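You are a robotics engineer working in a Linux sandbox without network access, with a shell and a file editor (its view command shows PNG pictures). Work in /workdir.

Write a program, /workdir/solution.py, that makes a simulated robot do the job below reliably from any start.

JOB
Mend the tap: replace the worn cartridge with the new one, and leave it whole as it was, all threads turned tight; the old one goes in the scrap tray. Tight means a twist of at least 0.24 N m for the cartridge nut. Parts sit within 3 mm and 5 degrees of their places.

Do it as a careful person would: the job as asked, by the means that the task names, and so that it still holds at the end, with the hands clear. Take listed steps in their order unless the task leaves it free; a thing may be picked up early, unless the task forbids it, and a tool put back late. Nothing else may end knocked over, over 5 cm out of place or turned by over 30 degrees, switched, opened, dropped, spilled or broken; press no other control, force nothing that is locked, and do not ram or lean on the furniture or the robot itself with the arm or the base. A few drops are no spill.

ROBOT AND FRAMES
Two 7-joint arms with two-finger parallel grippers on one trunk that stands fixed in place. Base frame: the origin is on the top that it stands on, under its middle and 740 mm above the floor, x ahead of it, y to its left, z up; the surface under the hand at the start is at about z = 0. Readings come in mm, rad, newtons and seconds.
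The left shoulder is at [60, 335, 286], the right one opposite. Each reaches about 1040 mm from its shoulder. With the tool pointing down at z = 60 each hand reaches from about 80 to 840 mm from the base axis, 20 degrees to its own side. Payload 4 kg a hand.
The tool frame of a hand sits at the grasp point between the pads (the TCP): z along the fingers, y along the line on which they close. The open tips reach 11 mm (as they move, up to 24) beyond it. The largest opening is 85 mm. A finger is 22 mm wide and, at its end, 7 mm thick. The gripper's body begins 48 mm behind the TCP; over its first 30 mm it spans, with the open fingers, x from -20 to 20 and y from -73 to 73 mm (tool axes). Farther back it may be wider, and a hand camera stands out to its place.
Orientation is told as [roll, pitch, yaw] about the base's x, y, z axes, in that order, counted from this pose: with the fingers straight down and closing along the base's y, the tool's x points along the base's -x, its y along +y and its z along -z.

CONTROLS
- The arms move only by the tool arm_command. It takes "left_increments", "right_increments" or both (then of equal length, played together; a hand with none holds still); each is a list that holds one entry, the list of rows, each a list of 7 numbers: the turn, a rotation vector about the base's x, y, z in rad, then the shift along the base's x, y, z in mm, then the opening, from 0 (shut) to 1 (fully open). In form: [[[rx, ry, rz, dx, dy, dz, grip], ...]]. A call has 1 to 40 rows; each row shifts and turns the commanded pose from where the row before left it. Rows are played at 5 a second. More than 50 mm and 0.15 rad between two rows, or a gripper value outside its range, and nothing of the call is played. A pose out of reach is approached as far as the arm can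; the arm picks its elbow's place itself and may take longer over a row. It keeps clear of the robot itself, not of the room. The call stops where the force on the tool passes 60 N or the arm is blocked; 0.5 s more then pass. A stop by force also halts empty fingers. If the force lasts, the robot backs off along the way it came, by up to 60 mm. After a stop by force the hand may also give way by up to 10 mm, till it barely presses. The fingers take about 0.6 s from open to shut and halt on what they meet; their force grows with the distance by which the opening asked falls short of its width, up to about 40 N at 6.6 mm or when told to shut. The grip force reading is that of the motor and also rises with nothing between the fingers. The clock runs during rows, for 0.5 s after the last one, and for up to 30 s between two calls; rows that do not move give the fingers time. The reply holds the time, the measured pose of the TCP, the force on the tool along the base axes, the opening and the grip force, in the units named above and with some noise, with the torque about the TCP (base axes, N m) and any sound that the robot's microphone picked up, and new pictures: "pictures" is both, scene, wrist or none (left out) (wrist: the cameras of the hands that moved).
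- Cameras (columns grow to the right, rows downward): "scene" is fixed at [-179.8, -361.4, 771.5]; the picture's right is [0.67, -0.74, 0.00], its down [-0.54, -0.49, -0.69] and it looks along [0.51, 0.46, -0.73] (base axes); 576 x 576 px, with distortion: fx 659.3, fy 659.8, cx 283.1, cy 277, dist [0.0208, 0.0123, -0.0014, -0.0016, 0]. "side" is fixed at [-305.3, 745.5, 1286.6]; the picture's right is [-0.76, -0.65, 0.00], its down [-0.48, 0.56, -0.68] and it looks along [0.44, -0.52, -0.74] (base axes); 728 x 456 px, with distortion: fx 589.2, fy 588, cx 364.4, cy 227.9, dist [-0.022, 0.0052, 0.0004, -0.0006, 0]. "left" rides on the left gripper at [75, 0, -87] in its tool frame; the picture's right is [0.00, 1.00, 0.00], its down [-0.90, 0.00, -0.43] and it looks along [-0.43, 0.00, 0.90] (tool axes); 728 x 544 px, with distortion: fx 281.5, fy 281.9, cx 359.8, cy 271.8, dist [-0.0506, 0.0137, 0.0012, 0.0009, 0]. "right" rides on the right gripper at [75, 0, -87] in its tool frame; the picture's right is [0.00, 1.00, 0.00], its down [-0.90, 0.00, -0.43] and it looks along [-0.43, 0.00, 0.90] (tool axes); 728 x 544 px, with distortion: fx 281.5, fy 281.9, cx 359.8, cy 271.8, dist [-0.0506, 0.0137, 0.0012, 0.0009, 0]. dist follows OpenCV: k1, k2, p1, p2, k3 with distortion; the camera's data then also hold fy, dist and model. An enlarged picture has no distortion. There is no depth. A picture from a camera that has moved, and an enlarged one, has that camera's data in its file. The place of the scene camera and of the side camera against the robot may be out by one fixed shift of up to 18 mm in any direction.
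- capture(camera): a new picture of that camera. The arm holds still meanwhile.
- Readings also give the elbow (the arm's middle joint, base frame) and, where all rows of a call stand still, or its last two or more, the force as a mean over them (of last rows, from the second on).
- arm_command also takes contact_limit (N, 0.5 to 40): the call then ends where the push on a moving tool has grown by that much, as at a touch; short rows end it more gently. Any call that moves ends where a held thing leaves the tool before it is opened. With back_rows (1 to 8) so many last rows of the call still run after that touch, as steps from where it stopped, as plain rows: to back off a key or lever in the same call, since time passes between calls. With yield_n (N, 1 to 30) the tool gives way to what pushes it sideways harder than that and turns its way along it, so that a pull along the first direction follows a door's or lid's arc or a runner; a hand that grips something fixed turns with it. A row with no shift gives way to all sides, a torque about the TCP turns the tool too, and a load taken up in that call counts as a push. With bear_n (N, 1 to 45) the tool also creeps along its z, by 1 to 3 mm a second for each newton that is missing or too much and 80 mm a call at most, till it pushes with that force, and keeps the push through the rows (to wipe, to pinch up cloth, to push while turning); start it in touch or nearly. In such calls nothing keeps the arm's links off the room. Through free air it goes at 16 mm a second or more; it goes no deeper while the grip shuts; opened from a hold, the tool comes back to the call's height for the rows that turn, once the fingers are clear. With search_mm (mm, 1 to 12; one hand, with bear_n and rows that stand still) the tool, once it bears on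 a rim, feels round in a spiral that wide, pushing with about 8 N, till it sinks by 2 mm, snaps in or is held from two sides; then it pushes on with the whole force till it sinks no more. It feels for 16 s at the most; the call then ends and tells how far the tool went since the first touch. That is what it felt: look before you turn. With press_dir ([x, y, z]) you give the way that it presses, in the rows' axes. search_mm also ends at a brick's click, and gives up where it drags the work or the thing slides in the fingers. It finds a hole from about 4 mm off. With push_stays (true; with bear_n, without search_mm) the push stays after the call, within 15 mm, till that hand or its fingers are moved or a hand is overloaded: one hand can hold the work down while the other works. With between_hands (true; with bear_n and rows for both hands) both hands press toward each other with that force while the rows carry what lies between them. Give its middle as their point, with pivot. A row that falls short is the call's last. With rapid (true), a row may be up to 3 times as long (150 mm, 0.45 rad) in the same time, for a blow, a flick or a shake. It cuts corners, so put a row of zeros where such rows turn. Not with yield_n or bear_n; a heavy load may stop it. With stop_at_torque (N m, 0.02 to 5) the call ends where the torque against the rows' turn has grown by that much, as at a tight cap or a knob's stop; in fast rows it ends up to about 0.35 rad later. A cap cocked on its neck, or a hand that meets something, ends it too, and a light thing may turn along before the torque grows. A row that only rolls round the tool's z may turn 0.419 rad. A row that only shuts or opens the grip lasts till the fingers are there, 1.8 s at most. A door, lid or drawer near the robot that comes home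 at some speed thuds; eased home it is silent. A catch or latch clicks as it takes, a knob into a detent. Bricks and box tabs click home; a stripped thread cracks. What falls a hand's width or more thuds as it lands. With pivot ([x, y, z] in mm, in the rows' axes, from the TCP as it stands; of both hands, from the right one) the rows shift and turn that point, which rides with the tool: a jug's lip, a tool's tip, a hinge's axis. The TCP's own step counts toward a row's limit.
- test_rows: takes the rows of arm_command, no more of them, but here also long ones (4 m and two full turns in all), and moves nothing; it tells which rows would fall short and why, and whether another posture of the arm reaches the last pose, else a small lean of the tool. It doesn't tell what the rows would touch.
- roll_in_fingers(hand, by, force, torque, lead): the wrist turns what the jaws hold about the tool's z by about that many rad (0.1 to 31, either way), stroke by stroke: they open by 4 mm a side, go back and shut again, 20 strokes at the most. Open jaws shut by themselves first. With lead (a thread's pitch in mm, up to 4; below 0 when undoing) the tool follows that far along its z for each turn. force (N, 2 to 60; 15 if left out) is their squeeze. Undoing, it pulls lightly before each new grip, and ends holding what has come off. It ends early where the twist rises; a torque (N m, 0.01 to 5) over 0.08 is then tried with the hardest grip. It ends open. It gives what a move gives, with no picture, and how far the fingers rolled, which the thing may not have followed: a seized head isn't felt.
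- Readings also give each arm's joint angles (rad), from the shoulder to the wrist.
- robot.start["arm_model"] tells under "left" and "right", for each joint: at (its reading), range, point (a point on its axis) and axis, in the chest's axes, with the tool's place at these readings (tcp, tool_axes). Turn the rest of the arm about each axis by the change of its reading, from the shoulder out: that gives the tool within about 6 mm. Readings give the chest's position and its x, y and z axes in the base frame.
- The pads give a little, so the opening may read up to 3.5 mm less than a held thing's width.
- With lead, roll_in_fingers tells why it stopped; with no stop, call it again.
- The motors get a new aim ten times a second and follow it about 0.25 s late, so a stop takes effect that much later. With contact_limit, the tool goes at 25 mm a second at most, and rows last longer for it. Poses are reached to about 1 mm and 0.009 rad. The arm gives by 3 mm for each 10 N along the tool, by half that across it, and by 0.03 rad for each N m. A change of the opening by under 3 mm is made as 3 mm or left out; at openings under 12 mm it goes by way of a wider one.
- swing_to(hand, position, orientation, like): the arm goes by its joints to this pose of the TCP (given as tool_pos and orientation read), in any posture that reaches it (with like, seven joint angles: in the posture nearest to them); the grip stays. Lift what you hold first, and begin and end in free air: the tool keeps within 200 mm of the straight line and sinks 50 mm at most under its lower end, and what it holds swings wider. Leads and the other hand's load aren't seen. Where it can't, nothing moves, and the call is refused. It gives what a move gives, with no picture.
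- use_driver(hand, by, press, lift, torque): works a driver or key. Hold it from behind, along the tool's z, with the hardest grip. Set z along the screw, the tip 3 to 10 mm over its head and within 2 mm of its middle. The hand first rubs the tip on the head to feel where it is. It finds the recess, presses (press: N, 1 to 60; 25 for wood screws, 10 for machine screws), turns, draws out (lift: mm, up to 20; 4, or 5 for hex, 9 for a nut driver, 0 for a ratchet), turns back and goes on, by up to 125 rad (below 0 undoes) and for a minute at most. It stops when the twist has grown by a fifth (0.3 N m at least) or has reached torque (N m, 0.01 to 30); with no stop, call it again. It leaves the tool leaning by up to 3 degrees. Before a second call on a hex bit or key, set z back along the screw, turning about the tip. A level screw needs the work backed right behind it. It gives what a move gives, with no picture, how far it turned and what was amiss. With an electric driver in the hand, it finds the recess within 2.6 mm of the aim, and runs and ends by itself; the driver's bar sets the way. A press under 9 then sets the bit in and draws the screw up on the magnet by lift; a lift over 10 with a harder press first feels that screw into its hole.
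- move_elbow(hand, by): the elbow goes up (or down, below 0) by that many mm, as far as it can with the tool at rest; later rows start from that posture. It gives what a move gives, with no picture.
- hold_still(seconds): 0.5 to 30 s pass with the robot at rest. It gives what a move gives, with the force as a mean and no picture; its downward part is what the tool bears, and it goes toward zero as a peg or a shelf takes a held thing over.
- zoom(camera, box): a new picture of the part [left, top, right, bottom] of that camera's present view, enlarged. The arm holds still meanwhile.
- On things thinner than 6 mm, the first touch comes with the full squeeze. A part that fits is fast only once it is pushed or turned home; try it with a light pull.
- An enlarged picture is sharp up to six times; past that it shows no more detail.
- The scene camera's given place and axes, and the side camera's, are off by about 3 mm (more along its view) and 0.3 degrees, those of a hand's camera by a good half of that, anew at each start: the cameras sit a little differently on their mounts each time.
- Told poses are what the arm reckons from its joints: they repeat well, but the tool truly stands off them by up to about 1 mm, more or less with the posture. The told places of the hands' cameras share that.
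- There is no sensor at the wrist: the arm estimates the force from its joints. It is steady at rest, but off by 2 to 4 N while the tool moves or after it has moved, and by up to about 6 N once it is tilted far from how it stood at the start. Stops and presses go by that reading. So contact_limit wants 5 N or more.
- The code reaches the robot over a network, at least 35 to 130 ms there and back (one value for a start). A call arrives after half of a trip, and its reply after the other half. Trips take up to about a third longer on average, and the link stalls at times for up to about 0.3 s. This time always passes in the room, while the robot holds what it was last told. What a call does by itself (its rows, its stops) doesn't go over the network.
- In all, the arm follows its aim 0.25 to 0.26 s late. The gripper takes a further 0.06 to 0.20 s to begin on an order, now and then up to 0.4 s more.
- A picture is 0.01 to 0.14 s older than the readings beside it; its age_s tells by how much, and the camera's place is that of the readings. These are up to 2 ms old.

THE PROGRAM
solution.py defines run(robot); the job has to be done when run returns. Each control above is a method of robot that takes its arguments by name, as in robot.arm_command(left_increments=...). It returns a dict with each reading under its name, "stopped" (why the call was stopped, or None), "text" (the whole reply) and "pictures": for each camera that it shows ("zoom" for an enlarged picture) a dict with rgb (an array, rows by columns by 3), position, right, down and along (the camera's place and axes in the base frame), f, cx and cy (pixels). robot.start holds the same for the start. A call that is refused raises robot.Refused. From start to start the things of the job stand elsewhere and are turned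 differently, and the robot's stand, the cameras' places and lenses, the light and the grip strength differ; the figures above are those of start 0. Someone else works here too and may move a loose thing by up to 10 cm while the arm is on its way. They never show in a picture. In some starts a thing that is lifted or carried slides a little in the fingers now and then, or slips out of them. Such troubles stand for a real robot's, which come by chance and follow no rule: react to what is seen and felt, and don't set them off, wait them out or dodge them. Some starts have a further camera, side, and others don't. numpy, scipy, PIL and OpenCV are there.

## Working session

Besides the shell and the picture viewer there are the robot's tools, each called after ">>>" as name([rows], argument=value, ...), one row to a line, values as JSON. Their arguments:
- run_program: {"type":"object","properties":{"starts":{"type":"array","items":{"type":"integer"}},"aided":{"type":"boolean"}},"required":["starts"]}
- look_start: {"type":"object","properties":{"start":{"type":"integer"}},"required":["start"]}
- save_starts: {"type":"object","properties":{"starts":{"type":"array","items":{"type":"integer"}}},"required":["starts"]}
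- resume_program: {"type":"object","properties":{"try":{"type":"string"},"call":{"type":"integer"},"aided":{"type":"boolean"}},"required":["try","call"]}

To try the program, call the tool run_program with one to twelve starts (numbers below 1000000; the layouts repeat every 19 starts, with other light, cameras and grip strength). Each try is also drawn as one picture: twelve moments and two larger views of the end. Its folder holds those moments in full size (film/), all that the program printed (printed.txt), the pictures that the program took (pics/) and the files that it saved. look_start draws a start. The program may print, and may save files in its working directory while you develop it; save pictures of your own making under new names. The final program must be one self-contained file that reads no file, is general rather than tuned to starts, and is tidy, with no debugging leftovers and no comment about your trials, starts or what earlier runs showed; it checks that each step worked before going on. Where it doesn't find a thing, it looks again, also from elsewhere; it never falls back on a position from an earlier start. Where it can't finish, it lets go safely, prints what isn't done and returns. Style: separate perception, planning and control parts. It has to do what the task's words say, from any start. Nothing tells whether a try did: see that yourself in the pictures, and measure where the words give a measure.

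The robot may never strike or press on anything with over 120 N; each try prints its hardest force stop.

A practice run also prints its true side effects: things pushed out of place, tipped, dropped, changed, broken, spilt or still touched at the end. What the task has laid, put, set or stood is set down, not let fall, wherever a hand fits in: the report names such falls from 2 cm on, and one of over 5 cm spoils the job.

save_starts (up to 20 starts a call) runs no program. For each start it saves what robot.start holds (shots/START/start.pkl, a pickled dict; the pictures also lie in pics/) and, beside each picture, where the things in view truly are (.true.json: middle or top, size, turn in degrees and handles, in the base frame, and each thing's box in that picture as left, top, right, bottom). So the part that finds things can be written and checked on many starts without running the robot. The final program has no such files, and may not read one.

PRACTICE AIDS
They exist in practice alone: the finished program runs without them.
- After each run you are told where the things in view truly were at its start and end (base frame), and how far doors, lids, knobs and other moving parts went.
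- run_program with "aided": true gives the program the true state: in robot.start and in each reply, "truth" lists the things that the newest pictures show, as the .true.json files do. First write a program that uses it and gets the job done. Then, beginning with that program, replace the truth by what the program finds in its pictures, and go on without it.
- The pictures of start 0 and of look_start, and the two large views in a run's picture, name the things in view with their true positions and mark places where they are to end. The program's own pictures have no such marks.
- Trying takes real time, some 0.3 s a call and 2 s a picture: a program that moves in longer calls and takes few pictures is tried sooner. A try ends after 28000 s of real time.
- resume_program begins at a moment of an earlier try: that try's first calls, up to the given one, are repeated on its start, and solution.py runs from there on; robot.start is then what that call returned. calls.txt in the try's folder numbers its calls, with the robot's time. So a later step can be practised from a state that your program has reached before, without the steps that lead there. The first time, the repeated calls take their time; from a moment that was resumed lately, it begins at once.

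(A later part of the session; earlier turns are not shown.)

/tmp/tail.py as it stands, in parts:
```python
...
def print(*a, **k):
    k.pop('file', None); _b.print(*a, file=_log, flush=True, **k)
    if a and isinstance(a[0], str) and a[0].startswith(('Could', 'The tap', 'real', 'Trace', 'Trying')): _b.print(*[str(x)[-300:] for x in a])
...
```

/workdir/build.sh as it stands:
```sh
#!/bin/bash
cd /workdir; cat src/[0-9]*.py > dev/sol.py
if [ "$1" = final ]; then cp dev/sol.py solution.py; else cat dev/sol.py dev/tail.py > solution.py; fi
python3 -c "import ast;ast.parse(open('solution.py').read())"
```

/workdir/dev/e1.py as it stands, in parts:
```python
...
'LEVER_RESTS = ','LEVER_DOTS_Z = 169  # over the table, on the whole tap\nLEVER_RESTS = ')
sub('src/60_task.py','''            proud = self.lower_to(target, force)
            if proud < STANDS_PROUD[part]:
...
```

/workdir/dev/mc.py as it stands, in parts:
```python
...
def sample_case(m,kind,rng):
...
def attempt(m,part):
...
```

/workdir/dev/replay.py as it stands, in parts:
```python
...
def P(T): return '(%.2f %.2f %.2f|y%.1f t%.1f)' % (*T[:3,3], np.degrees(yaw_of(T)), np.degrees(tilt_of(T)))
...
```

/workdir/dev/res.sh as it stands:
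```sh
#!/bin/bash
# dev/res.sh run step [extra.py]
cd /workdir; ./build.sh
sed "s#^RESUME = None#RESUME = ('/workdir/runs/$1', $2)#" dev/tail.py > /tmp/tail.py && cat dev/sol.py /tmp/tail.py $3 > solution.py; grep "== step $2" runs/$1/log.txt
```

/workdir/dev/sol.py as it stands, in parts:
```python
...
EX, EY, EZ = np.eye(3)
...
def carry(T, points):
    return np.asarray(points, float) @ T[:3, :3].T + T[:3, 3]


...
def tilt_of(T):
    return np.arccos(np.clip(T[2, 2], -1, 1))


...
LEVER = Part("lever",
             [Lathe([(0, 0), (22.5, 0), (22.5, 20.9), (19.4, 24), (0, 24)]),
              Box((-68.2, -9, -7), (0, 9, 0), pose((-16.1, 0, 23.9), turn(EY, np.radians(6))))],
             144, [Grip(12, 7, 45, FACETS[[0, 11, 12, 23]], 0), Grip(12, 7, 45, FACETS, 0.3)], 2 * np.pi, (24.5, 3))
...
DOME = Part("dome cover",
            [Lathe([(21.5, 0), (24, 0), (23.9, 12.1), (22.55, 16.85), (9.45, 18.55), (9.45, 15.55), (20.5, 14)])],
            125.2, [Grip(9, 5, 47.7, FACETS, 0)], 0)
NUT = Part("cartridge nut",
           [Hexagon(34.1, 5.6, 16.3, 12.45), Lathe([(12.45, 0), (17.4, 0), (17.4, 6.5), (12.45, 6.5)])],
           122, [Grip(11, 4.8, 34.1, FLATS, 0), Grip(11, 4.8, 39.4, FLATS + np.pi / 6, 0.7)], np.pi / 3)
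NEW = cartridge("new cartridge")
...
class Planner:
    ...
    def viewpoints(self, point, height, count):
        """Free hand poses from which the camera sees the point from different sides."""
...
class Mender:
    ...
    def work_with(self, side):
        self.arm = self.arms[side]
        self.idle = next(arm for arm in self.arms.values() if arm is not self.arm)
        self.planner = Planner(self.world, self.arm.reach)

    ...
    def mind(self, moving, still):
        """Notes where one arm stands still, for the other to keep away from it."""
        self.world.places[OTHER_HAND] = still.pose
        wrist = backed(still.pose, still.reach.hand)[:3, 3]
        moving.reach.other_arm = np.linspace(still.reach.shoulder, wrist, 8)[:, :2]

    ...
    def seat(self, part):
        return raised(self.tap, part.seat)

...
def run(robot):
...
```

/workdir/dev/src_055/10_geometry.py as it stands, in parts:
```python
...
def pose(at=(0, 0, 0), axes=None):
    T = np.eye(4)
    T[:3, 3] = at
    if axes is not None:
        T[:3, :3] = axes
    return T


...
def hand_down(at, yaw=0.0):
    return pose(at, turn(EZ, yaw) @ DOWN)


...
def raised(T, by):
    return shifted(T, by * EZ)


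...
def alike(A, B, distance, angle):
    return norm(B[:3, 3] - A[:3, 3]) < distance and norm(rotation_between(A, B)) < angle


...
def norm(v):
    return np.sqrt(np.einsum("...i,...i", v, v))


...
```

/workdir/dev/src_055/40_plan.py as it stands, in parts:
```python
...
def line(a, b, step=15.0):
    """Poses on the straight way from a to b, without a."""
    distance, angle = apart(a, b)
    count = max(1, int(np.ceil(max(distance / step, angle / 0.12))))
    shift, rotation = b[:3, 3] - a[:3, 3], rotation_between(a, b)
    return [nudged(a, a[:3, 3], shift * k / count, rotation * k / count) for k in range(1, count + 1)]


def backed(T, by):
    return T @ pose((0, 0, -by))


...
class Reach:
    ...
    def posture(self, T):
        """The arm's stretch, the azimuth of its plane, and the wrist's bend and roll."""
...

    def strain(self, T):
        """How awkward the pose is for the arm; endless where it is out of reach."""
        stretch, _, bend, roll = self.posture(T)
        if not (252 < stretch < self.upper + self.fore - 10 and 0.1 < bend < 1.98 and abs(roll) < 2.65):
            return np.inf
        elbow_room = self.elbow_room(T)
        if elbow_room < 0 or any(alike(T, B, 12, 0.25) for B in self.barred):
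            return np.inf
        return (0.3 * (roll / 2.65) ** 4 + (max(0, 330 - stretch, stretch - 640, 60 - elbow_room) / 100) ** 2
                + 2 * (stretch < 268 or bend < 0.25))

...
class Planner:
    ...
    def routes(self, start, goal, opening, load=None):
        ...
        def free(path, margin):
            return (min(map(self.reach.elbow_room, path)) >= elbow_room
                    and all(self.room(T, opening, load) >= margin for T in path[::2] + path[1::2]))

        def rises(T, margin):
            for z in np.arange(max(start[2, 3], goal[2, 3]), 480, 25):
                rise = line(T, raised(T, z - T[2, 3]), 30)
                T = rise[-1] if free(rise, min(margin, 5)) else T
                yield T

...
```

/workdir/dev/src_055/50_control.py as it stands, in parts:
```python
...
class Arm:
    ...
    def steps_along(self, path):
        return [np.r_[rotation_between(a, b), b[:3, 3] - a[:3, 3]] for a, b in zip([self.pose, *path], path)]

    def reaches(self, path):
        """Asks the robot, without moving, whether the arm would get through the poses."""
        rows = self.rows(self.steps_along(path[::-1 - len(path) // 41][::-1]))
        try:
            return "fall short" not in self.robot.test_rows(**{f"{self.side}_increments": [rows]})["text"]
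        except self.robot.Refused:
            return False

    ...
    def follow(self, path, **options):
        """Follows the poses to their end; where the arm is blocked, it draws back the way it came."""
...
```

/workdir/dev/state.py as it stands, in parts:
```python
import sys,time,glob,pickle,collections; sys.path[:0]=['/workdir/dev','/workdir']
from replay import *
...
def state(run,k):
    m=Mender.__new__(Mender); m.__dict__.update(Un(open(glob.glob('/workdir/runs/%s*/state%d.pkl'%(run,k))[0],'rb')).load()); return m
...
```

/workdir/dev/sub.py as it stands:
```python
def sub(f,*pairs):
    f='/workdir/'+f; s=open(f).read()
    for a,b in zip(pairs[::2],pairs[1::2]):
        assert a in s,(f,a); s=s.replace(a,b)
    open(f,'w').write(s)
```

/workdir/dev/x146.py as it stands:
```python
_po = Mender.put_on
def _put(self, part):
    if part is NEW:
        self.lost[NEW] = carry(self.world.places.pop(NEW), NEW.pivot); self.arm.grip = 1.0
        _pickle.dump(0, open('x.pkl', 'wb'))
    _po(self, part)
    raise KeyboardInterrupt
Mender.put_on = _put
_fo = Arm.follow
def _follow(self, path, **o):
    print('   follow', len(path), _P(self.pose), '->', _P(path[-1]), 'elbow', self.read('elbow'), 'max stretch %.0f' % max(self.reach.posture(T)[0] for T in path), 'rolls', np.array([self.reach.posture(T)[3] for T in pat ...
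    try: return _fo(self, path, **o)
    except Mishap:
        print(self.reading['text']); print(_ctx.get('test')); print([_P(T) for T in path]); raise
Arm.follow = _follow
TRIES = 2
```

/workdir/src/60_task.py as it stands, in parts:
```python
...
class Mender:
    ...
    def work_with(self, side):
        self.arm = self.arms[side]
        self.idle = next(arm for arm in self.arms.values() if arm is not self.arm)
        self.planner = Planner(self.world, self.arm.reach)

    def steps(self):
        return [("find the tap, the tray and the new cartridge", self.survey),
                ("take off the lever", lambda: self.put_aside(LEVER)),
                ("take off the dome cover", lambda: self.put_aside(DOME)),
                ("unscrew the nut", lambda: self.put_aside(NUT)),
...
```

```bash
cd /workdir; cat > dev/e2.py <<'E'
import sys; sys.path[:0]=['/workdir/dev']
from sub import sub
sub('src/40_plan.py','''def backed(T, by):''','''def outline(path):
    """At most 40 of the poses: the sharpest corners, and others evenly spaced from first to last."""
    bends = norm(np.diff([T[:3, 3] for T in path], 2, axis=0))
    kept = {*(1 + np.argsort(-bends)[:6]), *np.linspace(0, len(path) - 1, 34).round().astype(int)}
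    return [path[i] for i in sorted(kept)]


def backed(T, by):''',
'''    def strain(self, T):''','''    def spans(self, T):
        """Whether the arm is long enough for the pose."""
        return norm(backed(T, self.hand)[:3, 3] - self.shoulder) < self.upper + self.fore - 10

    def strain(self, T):''',
'if not (252 < stretch < self.upper + self.fore - 10 and 0.1','if not (252 < stretch and self.spans(T) and 0.1',
'''                rise = line(T, raised(T, z - T[2, 3]), 30)
                T = rise[-1] if free(rise, min(margin, 5)) else T
''','''                rise = list(filter(self.reach.spans, line(T, raised(T, z - T[2, 3]), 30)))
                T = rise[-1] if rise and free(rise, min(margin, 5)) else T
''')
sub('src/50_control.py','self.steps_along(path[::-1 - len(path) // 41][::-1])','self.steps_along(outline(path))')
sub('src/60_task.py','''        arm = self.arm
        for path in self.planner.routes(arm.pose, goal, arm.opening, arm.load):
            if arm.reaches([*path, *onward]):
                arm.follow(path)
                return True
        arm.reach.barred.append(goal)
        return False
''','''        """Follows the first route that the arm reaches. A goal that it doesn't get to is barred."""
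        arm = self.arm
        routes = self.planner.routes(arm.pose, goal, arm.opening, arm.load)
        path = next((path for path in routes if arm.reaches([*path, *onward])), None)
        try:
            if path:
                arm.follow(path)
        finally:
            if not alike(arm.pose, goal, 6, 0.06) and (arm.holding or not arm.load):
                arm.reach.barred.append(goal)
        return path is not None
''')
E
python dev/e2.py; grep -n "def alike" -A5 src/10_geometry.py;  grep -n "def norm" -A3 src/10_geometry.py; grep -n "barred" src/*.py; ./build.sh; python - <<'E'
import sys; sys.path[:0]=['/workdir/dev']
from state import *
m=state('064_start146',4); r=m.arm.reach; print(r.upper,r.fore,r.hand)
a=hand_down((318.87,122.15,330.55),np.radians(-81.9)); b=hand_down((479,-173.6,145),np.radians(14.9))
m.world.places.pop(NEW)
for p in itertools.islice(m.planner.routes(a,b,85),3):
    print(len(p),len(outline(p)),[P(T) for T in p[-9:]],max(r.posture(T)[0] for T in p),max(r.posture(T)[2] for T in p), [P(T) for T in outline(p)[-7:]])
print(len(outline([a])),len(outline([a,b])),len(outline([a,b,a])))
E
```

```text
64:def alike(A, B, distance, angle):
65-    return norm(B[:3, 3] - A[:3, 3]) < distance and norm(rotation_between(A, B)) < angle
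66-
67-
68-def nudged(T, pivot, shift, rotation):
69-    """The pose turned by a rotation vector about a point, and shifted."""
78:def norm(v):
79-    return np.sqrt(np.einsum("...i,...i", v, v))
80-
81-
src/40_plan.py:63:    in `other_arm` and from the `barred` poses, which it has turned out not to reach."""
src/40_plan.py:71:        self.other_arm, self.barred = np.zeros((0, 2)), []
src/40_plan.py:102:        if elbow_room < 0 or any(alike(T, B, 12, 0.25) for B in self.barred):
src/60_task.py:54:        """Follows the first route that the arm reaches. A goal that it doesn't get to is barred."""
src/60_task.py:63:                arm.reach.barred.append(goal)
src/60_task.py:88:        self.arm.reach.barred.clear()
420.8101709797424 314.4452416558406 309.5001453957655
40 35 ['(469.08 -144.63 282.21|y38.1 t180.0)', '(472.48 -154.24 280.65|y30.4 t180.0)', '(475.79 -163.89 279.09|y22.6 t180.0)', '(479.00 -173.60 277.54|y14.9 t180.0)', '(479.00 -173.60 251.03|y14.9 t180.0)', '(479.00 -173.60 224.52|y14.9 t180.0)', '(479.00 -173.60 198.01|y14.9 t180.0)', '(479.00 -173.60 171.51|y14.9 t180.0)', '(479.00 -173.60 145.00|y14.9 t180.0)'] 725.0242519985824 1.805658403366923 ['(472.48 -154.24 280.65|y30.4 t180.0)', '(475.79 -163.89 279.09|y22.6 t180.0)', '(479.00 -173.60 277.54|y14.9 t180.0)', '(479.00 -173.60 251.03|y14.9 t180.0)', '(479.00 -173.60 198.01|y14.9 t180.0)', '(479.00 -173.60 171.51|y14.9 t180.0)', '(479.00 -173.60 145.00|y14.9 t180.0)']
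44 35 ['(474.00 -158.62 279.95|y38.3 t180.0)', '(475.69 -163.60 279.14|y30.5 t180.0)', '(477.36 -168.59 278.34|y22.7 t180.0)', '(479.00 -173.60 277.54|y14.9 t180.0)', '(479.00 -173.60 251.03|y14.9 t180.0)', '(479.00 -173.60 224.52|y14.9 t180.0)', '(479.00 -173.60 198.01|y14.9 t180.0)', '(479.00 -173.60 171.51|y14.9 t180.0)', '(479.00 -173.60 145.00|y14.9 t180.0)'] 725.0242519985824 1.805658403366923 ['(474.00 -158.62 279.95|y38.3 t180.0)', '(475.69 -163.60 279.14|y30.5 t180.0)', '(479.00 -173.60 277.54|y14.9 t180.0)', '(479.00 -173.60 251.03|y14.9 t180.0)', '(479.00 -173.60 224.52|y14.9 t180.0)', '(479.00 -173.60 171.51|y14.9 t180.0)', '(479.00 -173.60 145.00|y14.9 t180.0)']
44 35 ['(441.78 -77.17 293.44|y18.2 t180.0)', '(455.27 -108.66 288.14|y17.1 t180.0)', '(467.69 -140.81 282.84|y16.0 t180.0)', '(479.00 -173.60 277.54|y14.9 t180.0)', '(479.00 -173.60 251.03|y14.9 t180.0)', '(479.00 -173.60 224.52|y14.9 t180.0)', '(479.00 -173.60 198.01|y14.9 t180.0)', '(479.00 -173.60 171.51|y14.9 t180.0)', '(479.00 -173.60 145.00|y14.9 t180.0)'] 725.0242519985824 1.805658403366923 ['(455.27 -108.66 288.14|y17.1 t180.0)', '(467.69 -140.81 282.84|y16.0 t180.0)', '(479.00 -173.60 277.54|y14.9 t180.0)', '(479.00 -173.60 251.03|y14.9 t180.0)', '(479.00 -173.60 224.52|y14.9 t180.0)', '(479.00 -173.60 171.51|y14.9 t180.0)', '(479.00 -173.60 145.00|y14.9 t180.0)']
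1 2 3
```

```bash
cd /workdir; cat > dev/e3.py <<'E'
import sys; sys.path[:0]=['/workdir/dev']
from sub import sub
sub('src/60_task.py','''        routes = self.planner.routes(arm.pose, goal, arm.opening, arm.load)
        path = next((path for path in routes if arm.reaches([*path, *onward])), None)
        try:
            if path:
                arm.follow(path)
        finally:
            if not alike(arm.pose, goal, 6, 0.06) and (arm.holding or not arm.load):
                arm.reach.barred.append(goal)
        return path is not None
''','''        for path in self.planner.routes(arm.pose, goal, arm.opening, arm.load):
            if arm.reaches([*path, *onward]):
                try:
                    arm.follow(path)
                except Mishap:
                    if arm.holding or not arm.load:  # else it was only the load that slipped
                        arm.reach.barred.append(goal)
                    raise
                return True
        arm.reach.barred.append(goal)
        return False
''')
E
python dev/e3.py; sed -i 's/^TRIES = 2/TRIES = 10/' dev/x146.py; dev/res.sh 064_start146 4 dev/x146.py
```

```text
== step 4 done (put the worn cartridge in the scrap tray) call 176 t=251
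```

>>> resume_program(try="runs/063_start146", call=187)

```text
start 146: the program ran to its end; ended at 364 s after 51 calls; force stops 0; side effects: none; picture: runs/066_start146/film.png
truly, at the start (base frame, mm): new cartridge middle [448.0, -128.0, 34.0], turned 133.0 degrees; dome cover middle [320.0, 120.0, 134.0], turned -90.0 degrees; tap lever middle [289.0, 120.0, 160.0], turned -90.0 degrees; scrap top [171.0, -95.0, 4.0], turned -68.0 degrees; leaflet middle [578.0, 324.0, 133.0], turned -81.0 degrees; scrap tray middle [171.0, -95.0, 15.0], turned -68.0 degrees
truly, at the end (base frame, mm): new cartridge middle [320.0, 121.0, 121.0], turned -89.0 degrees; cartridge nut middle [300.0, -140.0, 8.0], turned -90.0 degrees; dome cover middle [380.0, 380.0, 9.0], turned -30.0 degrees; tap lever middle [325.0, 594.0, 16.0], turned -30.0 degrees; worn cartridge middle [171.0, -97.0, 38.0], turned -110.0 degrees; scrap top [171.0, -95.0, 4.0], turned -68.0 degrees; scrap tray middle [171.0, -95.0, 15.0], turned -68.0 degrees; leaflet middle [578.0, 324.0, 133.0], turned -81.0 degrees
Traceback lution.py", line 2525, in g
    step()
    ~~~~^^
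  File "solution.py", line 1767, in <lambda>
    ("put in the new cartridge", lambda: self.put_on(NEW)),
                                         ~~~~~~~~~~~^^^^^
  File "solution.py", line 2562, in _put
    raise KeyboardInterrupt
KeyboardInterrupt

real 140s cpu 11s calls 26 mem 324 MB
```

```bash
cd /workdir; ./build.sh; cat dev/mc.py; ls dev; ls -d runs/0[456]*_start* | wc -l
```

```text
import sys; sys.path.insert(0,'/workdir/dev')
from state import *
from multiprocessing import Pool
RUNS=['029_start22','029_start11','029_start14','029_start18','029_start23','029_start31','030_start26','030_start27','030_start15','030_start28','030_start24','031_start38','031_start39','031_start40','031_start41','031_start44','031_start48']
def lie(part,tilt,at,rng):
    ax=turn(EZ,rng.uniform(0,7))@turn(EY,np.radians(tilt))@turn(EZ,rng.uniform(0,7) if part is not LEVER else rng.choice([-1,1])*np.radians(99.3) if tilt==90 else 0)
    return pose(np.r_[at-(ax@part.pivot)[:2],-(part.skin@ax[2]).min()],ax)
def sample_case(m,kind,rng):
    part,tilt,src=kind
    for _ in range(300):
        if src=='moved': c=carry(m.world.places[part],part.pivot)[:2]; d=rng.uniform(55,100)
        else:
            c0=carry(m.world.places[part],part.pivot)[:2]; c=m.tap[:2,3]; d=40+abs(rng.normal(0,140))
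        a=rng.uniform(0,7); T=lie(part,tilt,c+d*np.array([np.cos(a),np.sin(a)]),rng)
        pts=carry(T,part.skin); top=pts.copy(); top[:,2]=25
        up=raised(T,38)
        if SLAB.distance(carry(inverse(m.tap),carry(T,part.pivot)*(1,1,0)+30*EZ))<-7 and m.world.distance(carry(up,part.skin)+EZ*3,[part]).min()>1: return up
        if m.world.distance(pts,[part]).min()>2 and m.world.distance(top,[part]).min()>2 and m.world.table.height(pts).max()<10: return T
def attempt(m,part):
    pl=m.planner; T=m.world.places[part]; start=m.arm.pose
    turns=np.arange(0,2*np.pi,np.pi/6) if part in (NUT,DOME) else [0]
    for how,ts,p in (('direct',[Target(m.seat(part)@upright((0,0,0),a)) for a in turns],0.3),('park',None,np.pi)):
        ts=ts or pl.parking(part,m.tap)
        for _ in range(6):
            g=pl.grasp(part,T,ts,p)
            if not g: break
            goal=backed(T@g.pose,STAND_OFF)
            if next(pl.routes(start,goal,50),None): return how,g
            pl.reach.barred.append(goal)
    return 'NONE',None
def prep(run,part):
    m=state(run,4); m.work_with(m.arm.side); m.mind(m.arm,m.idle); m.arm.reach.barred=[]
    for q in (LEVER,DOME,NUT): m.world.places.pop(q)
    m.tap0=m.tap
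    for q in (LEVER,DOME,NUT): m.world.places[q]=min(m.planner.parking(q,m.tap),key=lambda t:t.cost).pose
    for q in (NEW,NUT,DOME,LEVER):
        if q is part: break
        m.world.places[q]=m.seat(q)
    return m
KINDS={'NEWm':(NEW,0,'moved'),'NUTm':(NUT,0,'moved'),'DOMEm':(DOME,0,'moved'),'LEVERm':(LEVER,0,'moved'),'NEW90':(NEW,90,'drop'),'NUT0':(NUT,0,'drop'),'NUT90':(NUT,90,'drop'),'NUT180':(NUT,180,'drop'),'DOME0':(DOME,0,'drop'),'DOME180':(DOME,180,'drop'),'LEVER0':(LEVER,0,'drop'),'LEVER90':(LEVER,90,'drop'),'LEVER180':(LEVER,176,'drop')}
def job(a):
    run,name,n=a; kind=KINDS[name]; part=kind[0]; rng=np.random.default_rng(abs(sum(map(ord,run+name)))); out=[]
    m=prep(run,part); T0=m.world.places[part]
    if name=='NEWm' and tilt_of(T0)>1: kind=(NEW,90,'moved')
    for k in range(n):
        m.world.places[part]=T0; T=m.world.places[part]=sample_case(m,kind,rng); m.arm.reach.barred=[]; t0=time.time()
        how,g=attempt(m,part); c=carry(T,part.pivot)
        out.append((name,how,run,carry(inverse(m.tap),c).round()[:2].tolist(),round(norm(c[:2]-m.arm.reach.shoulder[:2])),round(time.time()-t0,1),T))
    return out
if __name__=='__main__':
    names=sys.argv[2:] or KINDS
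    R=[]
    for k in names:
        with Pool(2) as p: R+=sum(p.map(job,[(r,k,int(sys.argv[1])) for r in RUNS],1),[])
        pickle.dump(R,open('/tmp/mc.pkl','wb'))
        print(k,dict(collections.Counter(r[1] for r in R if r[0]==k)),'max %.0fs'%max(r[5] for r in R if r[0]==k),' '.join('%s%s/%d'%(r[2][9:],[int(x) for x in r[3]],r[4]) for r in R if r[0]==k and r[1]=='NONE').replace(', ',','),flush=True)
cal.pkl
cal.py
cal2.py
cal3.py
cal4.py
e1.py
e2.py
e3.py
final_055.py
lib0.py
lt.py
lt2.py
mc.py
mcd.py
meas.py
none.py
o.png
replay.py
res.sh
show.sh
skew.py
slides.py
sol.py
src_028
src_031
src_033
src_040
src_049
src_052
src_055
srch.py
state.py
sub.py
tail.py
tools.py
troubles.py
truth.py
x146.py
96
```

```bash
cd /workdir; cat > dev/mc2.py <<'E'
import sys; sys.path.insert(0,'/workdir/dev')
from mc import *
runs=sorted(d.split('/')[-2] for d in glob.glob('/workdir/runs/0[56]*_start*/state4.pkl'))
runs=[r for r in runs if r[:3] in ('052','053','061','062','064')]
def ok(r,path):
    return all(r.posture(T)[0]<733 and r.posture(T)[2]<2.06 and abs(r.posture(T)[3])<2.9 for T in path)
def route(m,a,b,w=85,load=None):
    for k,p in enumerate(m.planner.routes(a,b,w,load)):
        if ok(m.arm.reach,p): return k
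    return None
def job(run):
    rng=np.random.default_rng(len(run)+int(run.split('start')[1])); m=state(run,4); m.work_with(m.arm.side); m.mind(m.arm,m.idle)
    out=[]
    for part in (NEW,NUT,DOME,LEVER):
      T0=m.world.places.get(part)
      if T0 is None: continue
      for k in range(int(sys.argv[1]) if part is NEW else 1):
        m.world.places[part]=T0; T=sample_case(m,(part,90 if tilt_of(T0)>1 else 0,'moved'),rng); m.arm.reach.barred=[]
        if T is None: continue
        del m.world.places[part]
        spot=carry(T,part.pivot)*(1,1,0)+15*EZ; at=m.panorama[-1].hand; n=0; ks=[]
        for g in m.planner.viewpoints(spot,130,3):
            k=route(m,at,g); ks.append(k)
            if k is not None: at=g; n+=1
        back=route(m,at,m.panorama[0].hand)
        m.world.places[part]=T; keep=m.arm.reading
        how,g=attempt(m,part)
        r=round(norm(spot[:2]-m.arm.reach.shoulder[:2]))
        if n<2 or back is None or how=='NONE': print(run,part.name,spot.round(),'r',r,ks,back,how,flush=True)
        out.append((n,back is None,how))
      m.world.places[part]=m.seat(part)
    return out
if __name__=='__main__':
    with Pool(2) as p: R=sum(p.map(job,runs,1),[])
    print(len(runs),collections.Counter(R))
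E
time timeout 560 python dev/mc2.py 5
```

```text
052_start101 new cartridge [303.  43.  15.] r 377 [] 0 direct
052_start100 new cartridge [300. -70.  15.] r 470 [] 0 direct
052_start101 new cartridge [331.  41.  15.] r 396 [] 0 direct
052_start101 new cartridge [308.  51.  15.] r 374 [] 0 direct
052_start100 new cartridge [317. -28.  15.] r 444 [] 0 direct
052_start101 new cartridge [300.  82.  15.] r 346 [] 0 direct
052_start100 new cartridge [263. -73.  15.] r 455 [] 0 direct
052_start104 new cartridge [ 281. -115.   15.] r 500 [] 0 direct
052_start105 new cartridge [306. 144.  15.] r 536 [] 0 direct
052_start105 new cartridge [293. 143.  15.] r 529 [] 0 direct
053_start106 new cartridge [294. -18.  15.] r 424 [] 0 direct
053_start106 new cartridge [234. -34.  15.] r 408 [] 0 direct
053_start106 new cartridge [319. -30.  15.] r 448 [] 0 direct
053_start109 new cartridge [ 425. -193.   15.] r 391 [] 0 direct
053_start109 new cartridge [ 370. -246.   15.] r 323 [] 0 direct
053_start109 new cartridge [ 411. -200.   15.] r 376 [] 0 direct
053_start109 new cartridge [ 439. -214.   15.] r 398 [] 0 direct
053_start110 new cartridge [261.  46.  15.] r 348 [] 0 direct
053_start110 new cartridge [276.  29.  15.] r 371 [] 0 direct
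053_start111 new cartridge [325. -27.  15.] r 447 [] 0 direct
053_start111 new cartridge [344. -59.  15.] r 484 [] 0 direct
053_start112 new cartridge [383. -72.  15.] r 516 [] 0 direct
053_start112 new cartridge [383. -83.  15.] r 525 [] 0 direct
061_start128 new cartridge [ 411. -252.   15.] r 361 [] 0 direct
061_start128 new cartridge [ 381. -298.   15.] r 324 [] 0 direct
061_start128 new cartridge [ 396. -210.   15.] r 359 [] 0 direct
061_start130 new cartridge [360. -79.  15.] r 512 [] 0 direct
061_start130 new cartridge [400. -72.  15.] r 531 [] 0 direct
061_start131 new cartridge [ 396. -153.   15.] r 589 [] 0 park
061_start132 new cartridge [ 363. -279.   15.] r 308 [] 0 direct
061_start132 new cartridge [ 392. -281.   15.] r 336 [] 0 direct
062_start131 new cartridge [ 396. -152.   15.] r 589 [] 0 park
062_start131 cartridge nut [501. 339.  15.] r 437 [0, 0, 0] 0 NONE
062_start136 new cartridge [ 375. -285.   15.] r 318 [] 0 direct
062_start136 new cartridge [ 420. -209.   15.] r 381 [] 0 direct
062_start138 new cartridge [299. -62.  15.] r 461 [] 0 direct
062_start138 new cartridge [311. -41.  15.] r 451 [] 0 direct
062_start138 new cartridge [317. -60.  15.] r 469 [] 0 direct
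062_start139 new cartridge [280.  61.  15.] r 342 [] 0 direct
29 Counter({(3, False, 'direct'): 182, (0, False, 'direct'): 36, (3, False, 'park'): 11, (0, False, 'park'): 2, (3, False, 'NONE'): 1})
real	3m31.477s
user	6m39.959s
sys	0m0.735s
```

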